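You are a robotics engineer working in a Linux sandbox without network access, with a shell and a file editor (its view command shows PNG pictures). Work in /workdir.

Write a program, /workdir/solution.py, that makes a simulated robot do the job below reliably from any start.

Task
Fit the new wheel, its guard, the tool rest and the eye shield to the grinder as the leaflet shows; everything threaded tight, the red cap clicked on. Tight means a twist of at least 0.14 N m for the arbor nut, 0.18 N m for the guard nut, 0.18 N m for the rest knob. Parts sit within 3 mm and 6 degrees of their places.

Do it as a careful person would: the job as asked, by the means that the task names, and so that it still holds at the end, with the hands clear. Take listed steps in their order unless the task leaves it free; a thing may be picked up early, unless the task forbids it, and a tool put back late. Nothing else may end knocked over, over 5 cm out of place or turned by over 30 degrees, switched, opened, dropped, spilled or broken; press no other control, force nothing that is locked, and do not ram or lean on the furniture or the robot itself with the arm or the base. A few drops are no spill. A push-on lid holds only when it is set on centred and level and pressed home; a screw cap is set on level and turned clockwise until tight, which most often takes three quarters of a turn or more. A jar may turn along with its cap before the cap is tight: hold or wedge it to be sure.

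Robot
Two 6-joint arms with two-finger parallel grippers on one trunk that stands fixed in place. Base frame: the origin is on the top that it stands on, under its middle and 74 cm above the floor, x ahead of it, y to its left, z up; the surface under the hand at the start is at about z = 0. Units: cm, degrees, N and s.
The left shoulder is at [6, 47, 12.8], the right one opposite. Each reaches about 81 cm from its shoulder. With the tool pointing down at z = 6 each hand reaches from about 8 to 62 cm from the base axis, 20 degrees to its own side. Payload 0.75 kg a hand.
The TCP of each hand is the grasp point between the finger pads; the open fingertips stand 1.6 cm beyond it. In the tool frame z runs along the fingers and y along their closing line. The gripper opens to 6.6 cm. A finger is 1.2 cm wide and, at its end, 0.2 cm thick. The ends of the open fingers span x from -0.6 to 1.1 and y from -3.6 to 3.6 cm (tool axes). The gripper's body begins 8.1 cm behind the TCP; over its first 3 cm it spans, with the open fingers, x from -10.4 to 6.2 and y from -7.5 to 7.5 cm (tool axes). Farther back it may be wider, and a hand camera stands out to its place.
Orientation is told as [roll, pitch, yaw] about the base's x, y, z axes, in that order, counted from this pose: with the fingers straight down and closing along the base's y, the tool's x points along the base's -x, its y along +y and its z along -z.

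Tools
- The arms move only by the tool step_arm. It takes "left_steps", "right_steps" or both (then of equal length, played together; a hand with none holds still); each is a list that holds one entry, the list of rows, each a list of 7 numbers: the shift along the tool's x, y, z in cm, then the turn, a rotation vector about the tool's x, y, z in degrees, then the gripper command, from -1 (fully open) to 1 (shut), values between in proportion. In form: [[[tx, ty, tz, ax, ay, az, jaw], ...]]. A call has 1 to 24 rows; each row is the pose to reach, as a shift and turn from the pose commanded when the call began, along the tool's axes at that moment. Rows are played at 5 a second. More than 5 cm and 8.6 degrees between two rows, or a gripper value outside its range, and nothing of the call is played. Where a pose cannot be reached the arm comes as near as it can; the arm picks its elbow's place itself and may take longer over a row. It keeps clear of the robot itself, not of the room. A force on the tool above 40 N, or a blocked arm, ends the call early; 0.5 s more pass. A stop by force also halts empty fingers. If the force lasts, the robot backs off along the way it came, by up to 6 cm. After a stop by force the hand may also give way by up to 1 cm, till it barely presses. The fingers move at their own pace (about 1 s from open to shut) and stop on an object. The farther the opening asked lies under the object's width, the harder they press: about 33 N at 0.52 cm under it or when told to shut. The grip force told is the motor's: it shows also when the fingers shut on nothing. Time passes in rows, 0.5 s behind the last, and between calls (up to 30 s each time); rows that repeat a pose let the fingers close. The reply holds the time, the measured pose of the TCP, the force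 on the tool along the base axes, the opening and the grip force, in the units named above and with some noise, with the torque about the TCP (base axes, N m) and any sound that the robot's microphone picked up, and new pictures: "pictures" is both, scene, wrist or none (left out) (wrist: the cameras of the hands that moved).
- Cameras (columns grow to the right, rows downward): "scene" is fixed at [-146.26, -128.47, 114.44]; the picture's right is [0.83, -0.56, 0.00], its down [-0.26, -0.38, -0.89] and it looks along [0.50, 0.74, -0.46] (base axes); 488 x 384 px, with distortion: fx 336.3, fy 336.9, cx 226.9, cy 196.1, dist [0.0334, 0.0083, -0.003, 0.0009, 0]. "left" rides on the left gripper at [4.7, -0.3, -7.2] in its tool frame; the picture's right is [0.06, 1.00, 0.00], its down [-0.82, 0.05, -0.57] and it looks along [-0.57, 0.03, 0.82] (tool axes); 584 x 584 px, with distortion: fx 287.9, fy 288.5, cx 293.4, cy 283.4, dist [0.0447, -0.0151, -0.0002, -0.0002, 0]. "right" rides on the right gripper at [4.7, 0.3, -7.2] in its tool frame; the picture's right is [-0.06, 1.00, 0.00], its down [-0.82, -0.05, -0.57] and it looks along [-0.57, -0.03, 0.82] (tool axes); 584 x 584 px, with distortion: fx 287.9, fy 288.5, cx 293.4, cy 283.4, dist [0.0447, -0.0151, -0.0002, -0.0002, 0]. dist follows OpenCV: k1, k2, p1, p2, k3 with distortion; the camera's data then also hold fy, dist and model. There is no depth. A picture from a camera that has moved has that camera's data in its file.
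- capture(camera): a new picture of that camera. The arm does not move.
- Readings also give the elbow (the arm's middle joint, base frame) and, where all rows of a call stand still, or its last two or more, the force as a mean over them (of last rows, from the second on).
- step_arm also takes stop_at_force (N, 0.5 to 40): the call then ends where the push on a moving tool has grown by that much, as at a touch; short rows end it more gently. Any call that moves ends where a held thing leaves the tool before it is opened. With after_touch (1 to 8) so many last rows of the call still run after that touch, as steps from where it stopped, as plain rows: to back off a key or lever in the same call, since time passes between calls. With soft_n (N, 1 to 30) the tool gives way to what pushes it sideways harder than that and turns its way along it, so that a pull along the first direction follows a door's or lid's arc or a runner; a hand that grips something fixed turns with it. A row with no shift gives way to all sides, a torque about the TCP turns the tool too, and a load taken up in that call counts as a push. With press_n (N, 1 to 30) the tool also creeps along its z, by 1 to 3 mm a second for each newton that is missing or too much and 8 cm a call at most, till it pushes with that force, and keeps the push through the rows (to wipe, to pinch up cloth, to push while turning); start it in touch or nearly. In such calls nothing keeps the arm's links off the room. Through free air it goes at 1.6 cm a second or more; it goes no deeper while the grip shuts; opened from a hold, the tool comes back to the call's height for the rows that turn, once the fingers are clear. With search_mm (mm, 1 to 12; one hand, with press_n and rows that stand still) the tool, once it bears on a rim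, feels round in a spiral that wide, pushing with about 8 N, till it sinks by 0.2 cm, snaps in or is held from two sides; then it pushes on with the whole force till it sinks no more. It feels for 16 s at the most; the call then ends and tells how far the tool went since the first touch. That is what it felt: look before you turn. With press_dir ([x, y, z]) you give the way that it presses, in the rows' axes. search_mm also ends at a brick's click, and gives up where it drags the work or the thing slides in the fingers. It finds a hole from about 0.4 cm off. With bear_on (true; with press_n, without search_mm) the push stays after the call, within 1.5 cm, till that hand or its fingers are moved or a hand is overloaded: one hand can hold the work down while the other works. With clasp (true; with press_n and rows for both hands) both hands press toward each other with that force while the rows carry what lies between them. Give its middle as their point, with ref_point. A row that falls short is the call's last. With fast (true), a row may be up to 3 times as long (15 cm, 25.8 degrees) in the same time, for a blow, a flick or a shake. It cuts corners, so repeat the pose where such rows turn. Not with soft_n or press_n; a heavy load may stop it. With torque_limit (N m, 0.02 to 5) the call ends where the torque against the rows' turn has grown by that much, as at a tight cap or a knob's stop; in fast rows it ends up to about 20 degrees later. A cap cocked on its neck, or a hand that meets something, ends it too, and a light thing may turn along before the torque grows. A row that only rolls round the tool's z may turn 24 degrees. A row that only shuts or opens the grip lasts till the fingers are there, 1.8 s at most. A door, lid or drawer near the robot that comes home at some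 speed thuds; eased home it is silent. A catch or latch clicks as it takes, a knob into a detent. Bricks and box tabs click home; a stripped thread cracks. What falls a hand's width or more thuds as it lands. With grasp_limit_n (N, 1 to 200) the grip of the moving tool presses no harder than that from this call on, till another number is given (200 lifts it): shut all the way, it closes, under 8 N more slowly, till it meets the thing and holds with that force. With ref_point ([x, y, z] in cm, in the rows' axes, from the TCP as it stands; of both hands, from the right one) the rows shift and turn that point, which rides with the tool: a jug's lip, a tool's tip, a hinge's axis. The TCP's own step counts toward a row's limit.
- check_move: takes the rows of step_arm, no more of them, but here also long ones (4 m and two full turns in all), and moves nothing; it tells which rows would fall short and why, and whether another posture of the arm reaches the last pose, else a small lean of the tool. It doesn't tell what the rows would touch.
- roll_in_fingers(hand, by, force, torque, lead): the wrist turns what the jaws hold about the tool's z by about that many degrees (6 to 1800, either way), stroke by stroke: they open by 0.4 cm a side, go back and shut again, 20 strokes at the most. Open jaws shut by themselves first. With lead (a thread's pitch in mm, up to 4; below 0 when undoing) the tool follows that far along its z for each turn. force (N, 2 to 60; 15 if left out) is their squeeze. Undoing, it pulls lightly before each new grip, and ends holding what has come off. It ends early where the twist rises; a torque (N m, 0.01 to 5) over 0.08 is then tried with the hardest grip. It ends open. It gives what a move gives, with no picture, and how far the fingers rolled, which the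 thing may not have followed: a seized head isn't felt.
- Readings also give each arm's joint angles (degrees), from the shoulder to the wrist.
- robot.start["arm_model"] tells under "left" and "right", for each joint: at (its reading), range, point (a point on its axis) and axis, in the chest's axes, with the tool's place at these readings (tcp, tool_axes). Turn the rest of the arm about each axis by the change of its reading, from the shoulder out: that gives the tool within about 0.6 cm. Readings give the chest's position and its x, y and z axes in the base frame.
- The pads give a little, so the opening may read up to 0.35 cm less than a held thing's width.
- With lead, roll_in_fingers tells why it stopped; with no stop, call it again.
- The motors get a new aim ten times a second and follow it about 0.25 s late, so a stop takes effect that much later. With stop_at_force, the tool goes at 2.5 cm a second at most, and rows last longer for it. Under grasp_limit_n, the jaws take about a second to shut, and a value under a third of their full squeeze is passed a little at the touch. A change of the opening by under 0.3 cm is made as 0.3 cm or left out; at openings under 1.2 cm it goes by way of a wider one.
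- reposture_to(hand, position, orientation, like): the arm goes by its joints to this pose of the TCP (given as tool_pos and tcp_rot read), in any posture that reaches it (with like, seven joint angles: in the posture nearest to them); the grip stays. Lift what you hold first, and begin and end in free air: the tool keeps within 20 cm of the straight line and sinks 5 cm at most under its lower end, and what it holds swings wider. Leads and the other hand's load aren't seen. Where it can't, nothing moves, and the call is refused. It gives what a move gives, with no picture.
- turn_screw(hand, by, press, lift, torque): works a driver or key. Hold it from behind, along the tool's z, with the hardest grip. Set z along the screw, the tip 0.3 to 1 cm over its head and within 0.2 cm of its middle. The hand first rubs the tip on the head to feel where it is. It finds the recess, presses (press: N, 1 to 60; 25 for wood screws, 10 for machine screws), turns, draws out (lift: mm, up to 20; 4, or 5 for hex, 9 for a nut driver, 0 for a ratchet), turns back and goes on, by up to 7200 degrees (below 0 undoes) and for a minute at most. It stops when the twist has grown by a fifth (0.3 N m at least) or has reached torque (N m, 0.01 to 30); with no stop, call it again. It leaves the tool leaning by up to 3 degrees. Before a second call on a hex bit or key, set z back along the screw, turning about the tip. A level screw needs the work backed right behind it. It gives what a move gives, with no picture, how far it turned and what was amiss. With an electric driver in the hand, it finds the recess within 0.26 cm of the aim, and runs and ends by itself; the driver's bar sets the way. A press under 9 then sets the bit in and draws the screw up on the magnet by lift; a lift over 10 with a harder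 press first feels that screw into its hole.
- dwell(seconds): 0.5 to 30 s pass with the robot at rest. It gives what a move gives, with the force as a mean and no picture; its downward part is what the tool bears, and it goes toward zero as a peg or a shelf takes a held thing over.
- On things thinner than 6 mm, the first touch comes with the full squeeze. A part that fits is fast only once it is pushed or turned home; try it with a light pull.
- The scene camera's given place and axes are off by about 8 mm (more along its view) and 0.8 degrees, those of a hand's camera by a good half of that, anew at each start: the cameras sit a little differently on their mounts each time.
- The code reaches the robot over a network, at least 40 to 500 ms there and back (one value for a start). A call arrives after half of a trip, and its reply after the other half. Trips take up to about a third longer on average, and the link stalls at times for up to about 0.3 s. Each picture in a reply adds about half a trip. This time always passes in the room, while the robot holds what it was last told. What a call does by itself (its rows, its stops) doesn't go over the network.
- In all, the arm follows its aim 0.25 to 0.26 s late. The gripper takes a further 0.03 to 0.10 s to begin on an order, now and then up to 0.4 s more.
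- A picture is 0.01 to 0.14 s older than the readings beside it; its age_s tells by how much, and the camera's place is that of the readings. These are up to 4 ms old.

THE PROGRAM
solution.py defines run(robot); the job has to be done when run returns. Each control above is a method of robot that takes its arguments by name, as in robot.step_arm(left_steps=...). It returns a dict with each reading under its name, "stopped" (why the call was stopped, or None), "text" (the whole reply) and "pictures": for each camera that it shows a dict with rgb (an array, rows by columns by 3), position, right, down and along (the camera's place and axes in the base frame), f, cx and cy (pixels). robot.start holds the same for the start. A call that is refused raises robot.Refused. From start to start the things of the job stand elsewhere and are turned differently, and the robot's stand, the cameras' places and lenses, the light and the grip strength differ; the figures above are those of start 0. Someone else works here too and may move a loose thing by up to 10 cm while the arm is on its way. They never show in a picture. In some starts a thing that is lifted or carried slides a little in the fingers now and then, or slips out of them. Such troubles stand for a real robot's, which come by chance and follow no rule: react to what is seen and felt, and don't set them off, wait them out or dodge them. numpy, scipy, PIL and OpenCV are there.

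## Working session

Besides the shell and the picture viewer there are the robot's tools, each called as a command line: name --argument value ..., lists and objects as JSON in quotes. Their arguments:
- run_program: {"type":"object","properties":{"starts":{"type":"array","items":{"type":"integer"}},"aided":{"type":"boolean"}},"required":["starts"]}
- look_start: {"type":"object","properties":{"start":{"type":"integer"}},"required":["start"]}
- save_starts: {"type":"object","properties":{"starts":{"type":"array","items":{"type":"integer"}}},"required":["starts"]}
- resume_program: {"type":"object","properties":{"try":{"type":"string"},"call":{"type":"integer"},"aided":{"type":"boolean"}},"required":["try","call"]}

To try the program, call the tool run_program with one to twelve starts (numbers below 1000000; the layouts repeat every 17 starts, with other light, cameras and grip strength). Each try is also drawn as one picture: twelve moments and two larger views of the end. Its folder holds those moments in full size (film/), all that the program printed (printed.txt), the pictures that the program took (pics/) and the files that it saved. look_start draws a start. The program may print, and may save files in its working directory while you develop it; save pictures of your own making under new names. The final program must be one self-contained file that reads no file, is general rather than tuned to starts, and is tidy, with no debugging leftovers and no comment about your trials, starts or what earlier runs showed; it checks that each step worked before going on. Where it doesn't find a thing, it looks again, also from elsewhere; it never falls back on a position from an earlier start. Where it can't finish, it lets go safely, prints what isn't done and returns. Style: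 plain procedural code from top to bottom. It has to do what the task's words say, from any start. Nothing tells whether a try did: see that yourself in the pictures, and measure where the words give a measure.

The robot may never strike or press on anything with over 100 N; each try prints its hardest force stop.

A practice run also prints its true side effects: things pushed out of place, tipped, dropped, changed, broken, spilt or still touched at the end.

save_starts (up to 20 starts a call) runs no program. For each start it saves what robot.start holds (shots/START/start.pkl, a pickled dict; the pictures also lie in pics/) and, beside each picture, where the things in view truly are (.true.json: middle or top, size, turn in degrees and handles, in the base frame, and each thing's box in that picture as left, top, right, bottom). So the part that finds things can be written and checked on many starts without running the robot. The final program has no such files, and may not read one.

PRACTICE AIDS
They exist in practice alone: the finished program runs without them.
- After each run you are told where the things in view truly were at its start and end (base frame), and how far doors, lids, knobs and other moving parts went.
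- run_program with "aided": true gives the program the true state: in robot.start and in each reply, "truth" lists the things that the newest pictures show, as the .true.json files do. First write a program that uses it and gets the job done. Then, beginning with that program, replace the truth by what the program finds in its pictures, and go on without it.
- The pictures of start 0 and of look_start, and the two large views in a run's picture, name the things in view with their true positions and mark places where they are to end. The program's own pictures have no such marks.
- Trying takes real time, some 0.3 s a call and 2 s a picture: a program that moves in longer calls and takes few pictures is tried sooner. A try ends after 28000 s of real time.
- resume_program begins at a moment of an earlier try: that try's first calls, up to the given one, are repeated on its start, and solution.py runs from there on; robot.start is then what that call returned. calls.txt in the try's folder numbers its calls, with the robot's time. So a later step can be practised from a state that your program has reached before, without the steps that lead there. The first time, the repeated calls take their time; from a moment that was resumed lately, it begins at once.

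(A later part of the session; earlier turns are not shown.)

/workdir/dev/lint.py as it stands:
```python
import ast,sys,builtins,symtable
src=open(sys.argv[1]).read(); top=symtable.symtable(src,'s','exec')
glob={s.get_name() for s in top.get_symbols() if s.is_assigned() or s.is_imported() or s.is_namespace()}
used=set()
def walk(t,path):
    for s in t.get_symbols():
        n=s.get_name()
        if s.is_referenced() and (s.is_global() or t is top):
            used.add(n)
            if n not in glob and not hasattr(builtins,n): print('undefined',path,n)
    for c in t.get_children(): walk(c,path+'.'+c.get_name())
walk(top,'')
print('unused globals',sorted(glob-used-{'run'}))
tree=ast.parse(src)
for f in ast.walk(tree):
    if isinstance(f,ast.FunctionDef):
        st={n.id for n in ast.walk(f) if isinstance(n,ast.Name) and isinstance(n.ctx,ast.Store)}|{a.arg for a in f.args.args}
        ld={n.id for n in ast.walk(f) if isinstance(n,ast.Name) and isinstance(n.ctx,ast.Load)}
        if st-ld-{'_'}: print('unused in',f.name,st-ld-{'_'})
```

```bash
cd /workdir && cp solution.py /tmp/solution_dbg_026.py && cat dev/final.py && cat dev/build.sh && python dev/final.py && python dev/lint.py solution.py; wc solution.py; sed -n 175,620p solution.py
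```

```text
import glob,re
s=''.join(open(f).read() for f in sorted(glob.glob('/workdir/src/[st]*.py')))
s=''.join(l for l in s.splitlines(True) if not l.rstrip().endswith('# DBG'))
s=re.sub(r'\n+(# -{20,})',r'\n\n\n\1',s)
s=re.sub(r'\n{4,}','\n\n\n',s)
s=re.sub(r'([^\n])\n(def |@)',lambda m:m.group(0) if m.group(1)==')' and 0 else m.group(0),s)
open('/workdir/solution.py','w').write(s.rstrip()+'\n')
#!/bin/sh
# usage: build.sh [extra files...]  -> solution.py
cd /workdir; cat src/[st]*.py "$@" > solution.py; python -m py_compile solution.py
unused globals ['z']
  2480  17401 135804 solution.py

# ----------------------------------------------------------------------------- solids
# A model is a set of upright prisms with points along their edges. A thing is a pair (model, pose).

EDGE_STEP, FIELD_STEP, FIELD_REACH = .1, .08, 4.


def circle(radius, x=0., y=0., first=0., last=360.):
    sides = 20 if radius < .7 else 32 if radius < 3 else 64
    angles = np.radians(np.linspace(first, last, math.ceil(sides * abs(last - first) / 360) + 1))
    return np.c_[x + radius * np.cos(angles), y + radius * np.sin(angles)][:-1 if last - first == 360 else None]


def rectangle(x0, x1, y0, y1):
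    return np.array([[x0, y0], [x1, y0], [x1, y1], [x0, y1]], float)


def turned(outline, angle):
    return np.asarray(outline, float) @ rot_z(angle)[:2, :2].T


def lug(angle, root, root_width, tip, tip_radius):
    """An arm that runs outward at an angle and ends in a round tip."""
    return turned(np.vstack([[root, -root_width / 2], circle(tip_radius, tip, 0., -90., 90.), [root, root_width / 2]]), angle)


def prism(outline, bottom, top, *holes, seen=True, rounded=False):
    """Unseen prisms hide things and get in the way, but their edges are not looked for; rounded ones show no upper edge."""
    loops = [np.asarray(loop, float) for loop in (outline,) + holes]
    loops = [loop if (cv2.contourArea(loop.astype(np.float32), True) > 0) == (i == 0) else loop[::-1] for i, loop in enumerate(loops)]
    return {'loops': loops, 'start': np.vstack(loops), 'end': np.vstack([np.roll(loop, -1, 0) for loop in loops]),
            'low': np.r_[loops[0].min(0), bottom], 'high': np.r_[loops[0].max(0), top], 'seen': seen, 'rounded': rounded}


def ring(outer, inner, bottom, top):
    return prism(circle(outer / 2), bottom, top, circle(inner / 2))


def cuts_prism(solid, points, ends):
    """Which of the lines from points to ends pass through the prism."""
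    way = ends - points
    rise = np.where(np.abs(way[:, 2]) < 1e-6, 1e-6, way[:, 2])
    at_bottom, at_top = np.clip((solid['low'][2] - points[:, 2]) / rise, 0, 1), np.clip((solid['high'][2] - points[:, 2]) / rise, 0, 1)
    a, b = points[:, :2] + at_bottom[:, None] * way[:, :2], points[:, :2] + at_top[:, None] * way[:, :2]
    cut = (at_bottom != at_top) & (np.maximum(a, b) > solid['low'][:2]).all(1) & (np.minimum(a, b) < solid['high'][:2]).all(1)
    if cut.any():
        a, u = a[cut], (b - a)[cut] + (1e-6, 1.3e-6)
        across = np.c_[-u[:, 1], u[:, 0]]
        own = (across * a).sum(1)[:, None]
        side_start, side_end = across @ solid['start'].T - own, across @ solid['end'].T - own
        line, edge = np.nonzero((side_start > 0) != (side_end > 0))
        share = side_start[line, edge] / (side_start[line, edge] - side_end[line, edge])
        crossing = solid['start'][edge] + share[:, None] * (solid['end'] - solid['start'])[edge]
        along = ((crossing - a[line]) * u[line]).sum(1) / (u[line] ** 2).sum(1)
        cut[cut] = (np.bincount(line, (along > 0) & (along < 1), len(a)) > 0) | (np.bincount(line, along > 0, len(a)) % 2 == 1)
    return cut


def prism_edges(solid):
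    """Rows of point, tangent, the normals of the two faces that meet there, and whether they meet smoothly."""
    rows, bottom, top = [], solid['low'][2], solid['high'][2]
    heights = np.linspace(bottom, top, 2 * max(1, round((top - bottom) / EDGE_STEP + .01)) + 1)[1::2]
    for loop in solid['loops']:
        sides = np.c_[np.roll(loop, -1, 0) - loop, np.zeros(len(loop))]
        lengths = np.linalg.norm(sides, axis=1)
        tangents = sides / lengths[:, None]
        normals = np.cross(tangents, UP)
        run = np.r_[0, np.cumsum(lengths)]
        spots = np.linspace(0, run[-1], 2 * max(12, round(run[-1] / EDGE_STEP + .01)) + 1)[1::2] - 1e-3
        side = np.searchsorted(run, spots) - 1
        flat = loop[side] + tangents[side, :2] * (spots - run[side])[:, None]
        for height, face in ((bottom, -UP), (top, UP))[:1 if solid['rounded'] else 2]:
            rows.append(np.c_[flat, np.full(len(flat), height), tangents[side], normals[side], np.tile(face, (len(flat), 1)), np.zeros(len(flat))])
        for corner, normal, before in zip(loop, normals, np.roll(normals, 1, 0)):
            rows.append(np.c_[np.tile(corner, (len(heights), 1)), heights, np.tile(np.r_[UP, normal, before, normal @ before > .85], (len(heights), 1))])
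    return np.vstack(rows)


def model(*solids):
    edges = [np.zeros((0, 13))]
    for solid in solids:
        if solid['seen']:
            rows = prism_edges(solid)
            beside = rows[:, :3] + .02 * (rows[:, 6:9] + rows[:, 9:12] * (1, 1, -1))
            edges.append(rows[~np.any([cuts_prism(other, beside, beside + 1e-4) for other in solids], 0)])
    return {'solids': solids, 'edges': np.vstack(edges),
            'low': np.min([solid['low'] for solid in solids], 0), 'high': np.max([solid['high'] for solid in solids], 0)}


def corners_of(*solids):
    return np.vstack([np.c_[solid['loops'][0], np.full(len(solid['loops'][0]), z)] for solid in solids for z in (solid['low'][2], solid['high'][2])])


def weight_centre(shape):
    if 'centre' not in shape:
        points = np.stack(np.meshgrid(*np.linspace(shape['low'], shape['high'], 81)[1::2].T), -1).reshape(-1, 3)
        shape['centre'] = points[np.any([cuts_prism(solid, points, points + 1e-4) for solid in shape['solids']], 0)].mean(0)
    return shape['centre']


def hidden_by(things, points, eye):
    hidden = np.zeros(len(points), bool)
    for shape, (origin, axes) in things:
        local, local_eye = (points - origin) @ axes, (eye - origin) @ axes
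        if len(local) and (np.maximum(local.max(0), local_eye) > shape['low']).all() and (np.minimum(local.min(0), local_eye) < shape['high']).all():
            for solid in shape['solids']:
                hidden |= cuts_prism(solid, local, local_eye)
    return hidden


def outline_field(solid):
    """Signed level distance from the prism's outline, on a grid around it."""
    if 'field' not in solid:
        corner = solid['low'][:2] - FIELD_REACH
        inside = np.zeros(np.ceil((solid['high'][:2] + FIELD_REACH - corner) / FIELD_STEP).astype(int)[::-1] + 2, np.uint8)
        cv2.fillPoly(inside, [np.round((loop - corner) / FIELD_STEP * 16).astype(np.int32) for loop in solid['loops']], 1, shift=4)
        solid['field'] = (cv2.distanceTransform(1 - inside, cv2.DIST_L2, 5) - cv2.distanceTransform(inside, cv2.DIST_L2, 5)) * np.float32(FIELD_STEP)
    return solid['field']


def distance_to(things, points):
    """Distance of each point from the nearest of the things, up to FIELD_REACH."""
    flat = np.asarray(points, np.float32).reshape(-1, 3)
    x, y, z = flat.T.copy()
    nearest = np.full(len(flat), FIELD_REACH, np.float32)
    for shape, (origin, axes) in things:
        middle, half = origin + axes @ (shape['low'] + shape['high']) / 2, np.abs(axes) @ ((shape['high'] - shape['low']) / 2 + FIELD_REACH)
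        middle, half = middle.astype(np.float32), half.astype(np.float32)
        near = np.flatnonzero((np.abs(z - middle[2]) < half[2]) & (np.abs(y - middle[1]) < half[1]) & (np.abs(x - middle[0]) < half[0]))
        local = (flat[near] - origin) @ axes
        for solid in shape['solids'] if len(near) else ():
            close = np.flatnonzero(((local > solid['low'] - FIELD_REACH) & (local < solid['high'] + FIELD_REACH)).all(1))
            cell = ((local[close, :2] - solid['low'][:2] + FIELD_REACH) / FIELD_STEP + .5).astype(int)
            level = outline_field(solid)[cell[:, 1], cell[:, 0]]
            vertical = np.maximum(solid['low'][2] - local[close, 2], local[close, 2] - solid['high'][2])
            distance = np.hypot(np.maximum(level, 0), np.maximum(vertical, 0)) + np.minimum(np.maximum(level, vertical), 0)
            nearest[near[close]] = np.minimum(nearest[near[close]], distance)
    return nearest.reshape(np.shape(points)[:-1])


# ----------------------------------------------------------------------------- shape of the hand

# Sections of a finger along the tool's z: z, far x, near x, inner y, outer y (from half the opening).
FINGER = np.array([[1.56, -.14, .9, 0., .02], [.5, -.52, 1.14, .1, .41], [-.6, -.91, 1.36, .21, .89], [-1.8, -1.33, 1.6, .33, 1.42],
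                   [-3., -1.75, 1.84, .44, 1.95], [-4.2, -2.18, 2.16, .56, 2.31], [-5.4, -2.6, 2.55, .68, 2.7], [-8.1, -2., 2., .8, 2.75]])
FINGER_CORNERS = np.array([[[x, y, z] for x, y in ((far, inner), (near, inner), (near, outer), (far, outer))] for z, far, near, inner, outer in FINGER])
FINGER_FACES = np.unique(ConvexHull(FINGER_CORNERS.reshape(-1, 3)).equations.round(4), axis=0)
FINGERTIP = np.array([.38, 0., 1.56])


def behind_fingers(view, points, margin=.1):
    """Which points the view's own fingers hide."""
    origin, axes = view['tool']
    hidden = np.zeros(len(points), bool)
    for side in (-1, 1):
        ends = (np.vstack([points, view['pose'][0]]) - origin) @ axes * (1, side, 1) - (0, view['opening'] / 2, 0)
        outside = ends @ FINGER_FACES[:, :3].T + FINGER_FACES[:, 3] - margin
        start, change = outside[:-1], outside[-1] - outside[:-1] + 1e-9
        enters, leaves = np.where(change < 0, -start / change, 0).max(1), np.where(change > 0, -start / change, 1).min(1)
        hidden |= np.maximum(enters, 0) < np.minimum(leaves, 1)
    return hidden


# ----------------------------------------------------------------------------- shapes of the grinder and its parts
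# The grinder's frame lies on the table under the shaft. A part's frame lies at the foot of its main hole,
# turned as the part sits on the grinder.

PLATE, STUD_TIP, SHAFT_TIP, POST_TIP = 12.6, 18.4, 18., 19.05
STUD_ANGLES = (0., 115., -115.)
STUDS = [tuple(turned((8.1, 0.), angle)) for angle in STUD_ANGLES]
POST, REST_SCREW, REST_PIN = (-7.8, 6.25), (-9.4, -5.4), (-9.4, -3.)


def square(half, x=0., y=0.):
    return rectangle(x - half, x + half, y - half, y + half)


def pin(radius, at, bottom, top):
    return prism(circle(radius, *at), bottom, top - .13), prism(circle(radius - .11, *at), top - .03, top)


def grinder_model():
    rest_arm = np.vstack([(-3.5, .99), circle(.5, -10.3, -1.66, 107., 180.), circle(.5, -10.3, -6.45, 180., 270.), (-8.38, -6.95), (-2.5, -3.66)])
    solids = [prism(circle(5.), 10.55, PLATE, circle(1.82)), prism(circle(4.9), 10.55, 12., seen=False),
              prism(lug(141.3, 3., 3.39, 10., 1.), 11.77, PLATE), prism(rest_arm, 11.77, PLATE),
              prism(square(.4, *POST), PLATE, 18.2), *pin(.27, POST, 18.2, POST_TIP),
              *pin(.3, REST_SCREW, PLATE, 14.1), *pin(.3, REST_PIN, PLATE, 13.5),
              prism(circle(.75), 12., 13.8), *pin(.6, (0., 0.), 13.8, SHAFT_TIP),
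              prism(rectangle(-5.1, 5.1, -8.8, -7.85), 1.5, 11.15), prism(rectangle(-4.4, 3.2, -8., -3.), 4.8, 10., seen=False),
              prism(circle(4.7), 4.8, 10.55, seen=False), prism(rectangle(-6., 6., -5., 6.1), 1.5, 4.8), prism(rectangle(-6.8, 6.8, -9.2, 7.1), 0., 1.5)]
    for angle, stud in zip(STUD_ANGLES, STUDS):
        solids += [prism(lug(angle, 3., 3.29, 8.1, 1.), 11.77, PLATE), *pin(.3, stud, PLATE, STUD_TIP)]
    return model(*solids)


def guard_plate(bottom, top, *holes):
    disc = np.vstack([circle(7.1, 0., 0., -140., 130.), circle(3.6, 0., 0., 130., 220.)])
    return [prism(disc, bottom, top, *holes)] + [prism(lug(angle, 6., 2.75, 8.1, 1.09), bottom, top, circle(.38, *stud))
                                                 for angle, stud in zip(STUD_ANGLES, STUDS)]


def knob_outline(radius):
    angles = np.radians(np.arange(32) * 11.25)
    return np.c_[np.cos(angles), np.sin(angles)] * (radius + .15 * np.cos(4 * angles))[:, None]


GRINDER = grinder_model()
SHAPES = {
    'grinder': GRINDER,
    'leaflet': model(prism(rectangle(0., 6., -21.1, 21.1), 0., .7)),
    'bearing': model(ring(3.5, 1.58, 0., 1.1), ring(3.05, 2.07, 1.1, 1.11)),
    'guard back': model(*guard_plate(0., .3, circle(1.93)), ring(4.75, 3.87, .3, 1.3)),
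    'collar': model(ring(2.5, 1.73, 0., 1.)),
    'flange': model(ring(4.4, 1.36, 0., .67), ring(1.5, 1.36, .67, .8), prism(circle(1.1), .67, .8, circle(.72), seen=False)),
    'bush': model(ring(2.48, 1.3, .08, 1.43)),
    'wheel': model(ring(12.5, 2.58, 0., 1.6), ring(6.3, 2.58, 1.6, 1.61)),
    'arbor nut': model(ring(2.94, 1.25, .19, 1.2), ring(1.9, 1.25, 0., .19)),
    'sleeve': model(ring(1.3, .7, 0., 4.5)),
    'hood': model(*guard_plate(4.5, 4.8), prism(circle(2.2), 4.8, 6.1),
                  prism(np.vstack([circle(7.1, 0., 0., -140., 130.), circle(6.85, 0., 0., 130., -140.)]), 0., 4.5)),
    'guard nut': model(ring(2.58, .63, .75, 1.6), ring(1.3, .63, 0., .75)),
    'tool rest': model(prism(rectangle(-1.4, 1.4, -1.5, 3.75), 0., .7, circle(.36), circle(.36, 0., 2.4)),
                       prism(rectangle(-1.4, 2.87, 3.75, 4.22), .1, 5.2)),
    'knob': model(prism(knob_outline(1.37), 1.57, 2.27), prism(knob_outline(1.17), 2.48, 2.5), ring(1.8, .62, 0., 1.57), ring(1.06, .62, -.01, 0.)),
    'spark guard': model(prism([(-1.1, 1.1), (-1.1, -1.), (2.2, -2.55), (2.55, -2.2), (1., 1.1)], 0., .8, square(.45)),
                         prism(turned(rectangle(1.45, 3.45, -.14, .14), -45.), .8, 4.2)),
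    'eye shield': model(prism(square(.85), 0., 4.8, square(.45)), prism(turned(rectangle(1.04, 7.22, -.15, .15), -140.), 0., 4.8)),
    'cap': model(prism(circle(.85), 0., 1.27, circle(.3), rounded=True), prism(circle(.77), 1.35, 1.36)),
    'block': model(prism(circle(3.6), 0., .9), prism(circle(2.2), .9, 2.92)),
    'peg board': model(prism(rectangle(-1.8, 1.8, -6., 6.), 0., 1.2), *[prism(circle(.24, 0., y), 1.2, 2.8) for y in (-4.2, 0., 4.2)]),
}
LEAFLET = model(prism(rectangle(0., 30.2, -21.1, 21.1), -.1, 0.), prism(rectangle(0., 30.2, -21.1, 21.1), -9., -.2, seen=False))
LEAFLET_FOOT = model(prism(rectangle(0., 20., -21.1, 21.1), 0., .6, seen=False))
LEAFLET_LEAN = np.array([0., 0., .5]), rot_y(-60.2)
# The far left of the bench, in the grinder's frame, holds the things of another job.
OTHER_JOB = model(prism(rectangle(-22., 12., 67., 100.), 0., 7., seen=False))
ARM_FOOT = model(prism(turned(circle(11.4)[::8], 22.5), 0., 2.2, seen=False), prism(circle(7.), 2.2, 17., seen=False),
                 prism(rectangle(-19., 0., -6., 6.), 0., 8., seen=False))
ROBOT = [(model(prism(circle(5.2), 0., 60., seen=False)), upright(0., 0.)), (ARM_FOOT, upright(5.6, 47.)), (ARM_FOOT, upright(5.6, -47.))]


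# ----------------------------------------------------------------------------- pictures

def make_view(hand, q, opening, picture):
    """A hand camera's picture with its lens, the arm's state and the camera's true pose."""
    view = {'hand': hand, 'q': q, 'opening': opening, 'rgb': np.asarray(picture['rgb'], np.uint8),
            'focal': np.array([picture['f'], picture.get('fy', picture['f'])], float),
            'centre': np.array([picture['cx'], picture['cy']], float),
            'dist': np.array(picture.get('dist', np.zeros(5)), float)}
    pose_view(view)
    return view


def pose_view(view):
    view['tool'] = true_tool(view['hand'], view['q'])
    view['pose'] = true_camera(view['hand'], view['q'])


def to_pixels(view, local):
    """Pixels of points given in the camera's frame; points behind it land far outside the picture."""
    depth = np.maximum(local[..., 2], .3)
    x, y = np.clip(local[..., 0] / depth, -1.6, 1.6), np.clip(local[..., 1] / depth, -1.6, 1.6)
    k1, k2, p1, p2, k3 = view['dist']
    r2 = np.minimum(x * x + y * y, 2.3)
    gain = 1 + r2 * (k1 + r2 * (k2 + r2 * k3))
    pixels = np.stack([x * gain + 2 * p1 * x * y + p2 * (r2 + 2 * x * x), y * gain + p1 * (r2 + 2 * y * y) + 2 * p2 * x * y], -1)
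    return np.where(local[..., 2:] > .3, pixels * view['focal'] + view['centre'], -999.)


def project(view, points):
    return to_pixels(view, (np.asarray(points, float) - view['pose'][0]) @ view['pose'][1])


def local_rays(view, pixels):
    lens = np.array([[view['focal'][0], 0, view['centre'][0]], [0, view['focal'][1], view['centre'][1]], [0, 0, 1.]])
    flat = cv2.undistortPoints(np.asarray(pixels, float).reshape(-1, 1, 2), lens, view['dist']).reshape(-1, 2)
    return np.c_[flat, np.ones(len(flat))]


def hit_level(camera, rays, height):
    """Where rays of a camera, given in its own frame, meet a level plane."""
    rays = rays @ camera[1].T
    return camera[0] + rays * ((height - camera[0][2]) / np.minimum(rays[:, 2], -1e-3))[:, None]


def in_picture(view, pixels, margin=4):
    rows, columns = view['rgb'].shape[:2]
    return ((pixels[..., 0] > margin) & (pixels[..., 0] < columns - 1 - margin)
            & (pixels[..., 1] > margin) & (pixels[..., 1] < rows - 1 - margin))


def sample(image, pixels, mode=cv2.INTER_LINEAR):
    """Values of an image at a two-dimensional array of pixels."""
    return cv2.remap(image, np.ascontiguousarray(pixels, np.float32), None, mode, borderMode=cv2.BORDER_CONSTANT)


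def level_grid(low, high, step, height):
    x, y = np.meshgrid(np.arange(low[0], high[0], step, dtype=np.float32), np.arange(low[1], high[1], step, dtype=np.float32))
    return np.dstack([x, y, np.full_like(x, height)])


# ----------------------------------------------------------------------------- fitting models to edges

# Weighs a change of colour more than one of brightness.
COLOUR_WEIGHTS = np.float32(np.eye(3) * 3 - 2 / 3) / np.float32(math.sqrt(3))


def visible_edges(view, things, others=(), spacing=3., most=2000):
    """Points and tangents of the things' edges that the view should show, some pixels apart."""
    eye, found = view['pose'][0], []
    for shape, (origin, axes) in things:
        edges = shape['edges']
        sight = (eye - origin) @ axes - edges[:, :3]
        first, second = (sight * edges[:, 6:9]).sum(1) > 0, (sight * edges[:, 9:12]).sum(1) > 0
        edges = edges[np.where(edges[:, 12] > 0, first != second, first | second)]
        points, tangents = origin + edges[:, :3] @ axes.T, edges[:, 3:6] @ axes.T
        pixels = project(view, points)
        length = np.linalg.norm(project(view, points + EDGE_STEP * tangents) - pixels, axis=1) * in_picture(view, pixels)
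        keep = np.diff(np.floor(np.cumsum(np.minimum(length, spacing)) / spacing), prepend=0) > 0
        lift = .025 * (edges[keep, 6:9] + edges[keep, 9:12] * (1, 1, 0) + (0, 0, .5)) @ axes.T
        found.append(np.c_[points[keep], tangents[keep], points[keep] + lift])
    found = np.vstack(found)
    found = found[np.linspace(0, len(found) - 1, min(most, len(found))).astype(int)]
    found = found[~behind_fingers(view, found[:, :3])]
    found = found[~hidden_by(list(things) + list(others), found[:, 6:], eye)]
    return found[:, :3], found[:, 3:6]


def edge_normals(view, points, tangents):
    pixels = project(view, points)
    along = project(view, points + .02 * tangents) - pixels
    return pixels, along[:, ::-1] * (1, -1) / (np.linalg.norm(along, axis=1)[:, None] + 1e-9)


def plainness(strength):
    """From the square of a relative change in colour, how plain an edge is, from 0 to 1."""
    return strength / (strength + .11 ** 2)


def edge_peaks(view, pixels, normals, reach):
    """For each point, the three plainest edges across it: their offsets in pixels and their weights."""
    steps = np.arange(-reach - 1.5, reach + 1.6, .5)
    lines = pixels[:, None] + steps[None, :, None] * normals[:, None]
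    beside = normals[:, None, ::-1] * (1, -1)
    colours = sum(sample(view['rgb'], lines + shift * beside).astype(np.float32) for shift in (-1.6, -.55, .55, 1.6)) / 4
    change = (colours[:, 4:] - colours[:, :-4]) @ COLOUR_WEIGHTS
    size = np.sqrt(np.einsum('ijk,ijk->ij', change, change))
    weight = plainness((size / ((colours[:, 4:] + colours[:, :-4]) @ np.full(3, 1 / 6) + 14)) ** 2) * in_picture(view, lines[:, 2:-2], 2)
    before, here, after = size[:, :-2], size[:, 1:-1], size[:, 2:]
    weight = weight[:, 1:-1] * ((here > before) & (here >= after))
    offset = steps[3:-3] + .25 * np.clip((before - after) / np.minimum(before - 2 * here + after, -1e-6), -1, 1)
    best = np.argsort(-weight * np.exp(-(offset / reach) ** 2), axis=1)[:, :3]
    return np.take_along_axis(offset, best, 1), np.take_along_axis(weight, best, 1)


def moved(pose, step):
    """The pose shifted and turned about its own origin."""
    return pose[0] + step[:3], rot_vec(step[3:]) @ pose[1]


def pixel_slopes(view, points, centre):
    """How the points' pixels move for each of the six steps of a body that turns about centre."""
    pixels = project(view, points)
    shift = np.stack([project(view, points + .01 * unit) - pixels for unit in np.eye(3)], -1) / .01
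    return np.concatenate([shift, np.radians(np.cross((points - centre)[:, None], shift))], -1)


def refine(sights, pose, spread, reaches=(4., 2.5, 1.5), prior=None):
    """Pulls a body onto the edges in its pictures.

    sights holds (view, points, tangents) for the body at pose; spread tells how unsure each of its six
    steps from prior is (or, as rows, by which steps it is likely to be off). Returns the pose, how well the edges agree (0 to 1), and the steps' covariance.
    """
    sights = [(view, (points - pose[0]) @ pose[1], tangents @ pose[1]) for view, points, tangents in sights if len(points)]
    ways = np.diag(spread) if np.ndim(spread) == 1 else spread
    prior, stiffness = prior or pose, np.linalg.inv(ways.T @ ways + 1e-8 * np.eye(6))
    if not sights:
        return pose, 0., np.linalg.inv(stiffness)
    for reach in reaches:
        parts = []
        for view, points, tangents in sights:
            points = pose[0] + points @ pose[1].T
            pixels, normals = edge_normals(view, points, tangents @ pose[1].T)
            parts.append((np.einsum('ni,nik->nk', normals, pixel_slopes(view, points, pose[0])), *edge_peaks(view, pixels, normals, reach + 1)))
        slopes, offsets, weights = [np.vstack(column) for column in zip(*parts)]
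        step, so_far = np.zeros(6), pose_error(pose, prior)
        for blur in np.maximum(np.array([.6, .6, .45, .45, .35, .35]) * reach, .6):
            miss = offsets - (slopes @ step)[:, None]
            share = weights * np.exp(-.5 * (miss / blur) ** 2)
            agreement = (weights * np.exp(-.5 * (miss / .9) ** 2)).max(1).mean()
            share /= share.sum(1, keepdims=True) + .25
            normal = slopes.T @ (slopes * share.sum(1)[:, None]) / (2 * blur) ** 2 + stiffness
            step = step + np.linalg.solve(normal, slopes.T @ (share * miss).sum(1) / (2 * blur) ** 2 - stiffness @ (so_far + step))
        pose = moved(pose, step)
    return pose, float(agreement), np.linalg.inv(normal)


def edge_maps(view, low, high, blur):
    """Plainness of edges in eight directions, for a window of the picture."""
    window = cv2.GaussianBlur(view['rgb'][low[1]:high[1], low[0]:high[0]].astype(np.float32), (0, 0), .8)
    across, down = [cv2.transform(cv2.Sobel(window, -1, *order, scale=.3), COLOUR_WEIGHTS) for order in ((1, 0), (0, 1))]
    total = np.ones((1, 3), np.float32)
    level = (cv2.transform(window, total) / 3 + 14) ** 2
    xx, xy, yy = [cv2.transform(a * b, total) / level for a, b in ((across, across), (across, down), (down, down))]
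    maps = [plainness(xx * math.cos(a) ** 2 + xy * math.sin(2 * a) + yy * math.sin(a) ** 2) for a in np.arange(8) * math.pi / 8]
    maps = [np.maximum(maps[k] - .7 * maps[(k + 4) % 8], 0) for k in range(8)]
    return np.stack([cv2.GaussianBlur(layer, (0, 0), blur) for layer in maps])


def edge_scores(sights, pose, steps, blur):
    """Scores many small steps of a body by the edges under its outline."""
    total, count = np.zeros(len(steps)), 0
    for view, points, tangents in sights:
        if len(points) < 4:
            continue
        pixels, normals = edge_normals(view, points, tangents)
        layer = np.round(np.arctan2(normals[:, 1], normals[:, 0]) * 8 / math.pi).astype(int) % 8
        spots = (pixel_slopes(view, points, pose[0]).astype(np.float32) @ steps.T.astype(np.float32) + pixels[..., None].astype(np.float32) + .5).astype(np.int32)
        columns, rows = np.clip(spots[:, 0], 0, view['rgb'].shape[1] - 1), np.clip(spots[:, 1], 0, view['rgb'].shape[0] - 1)
        low = max(columns.min() - 4, 0), max(rows.min() - 4, 0)
        maps = edge_maps(view, low, (columns.max() + 5, rows.max() + 5), blur)
        total += maps[layer[:, None], rows - low[1], columns - low[0]].sum(0)
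        count += len(points)
    return total / max(count, 1)


def search(sights, pose, steps, blur=1.):
    return moved(pose, steps[edge_scores(sights, pose, steps, blur).argmax()])


def home_in(sights, pose, ways):
    """Searches at random, from coarse to fine; the rows of ways are the steps by which the body is likely to be off."""
    chance, best = np.random.default_rng(0), np.zeros((1, len(ways)))
    for blur, width in ((2.5, 1.), (1.8, .4), (1.3, .2), (1., .09)):
        draws = np.repeat(best, 2500 // len(best), 0)
        draws = np.vstack([best, draws + width * chance.normal(size=draws.shape)])
        scores = edge_scores(sights, pose, draws @ ways, blur)
        best = draws[np.argsort(.004 * (draws ** 2).sum(1) - scores / (scores.max() + 1e-9))[:25]]
    return moved(pose, best[0] @ ways)


def step_grid(*axes):
    """All combinations of steps; each axis is (reach, step), or None where the body does not move."""
    values = [np.arange(-round(a[0] / a[1]), round(a[0] / a[1]) + 1) * a[1] if a else [0.] for a in axes + (None,) * (6 - len(axes))]
    grid = np.stack(np.meshgrid(*values), -1).reshape(-1, 6)
    return grid[np.argsort(np.abs(grid).sum(1), kind='stable')]
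```

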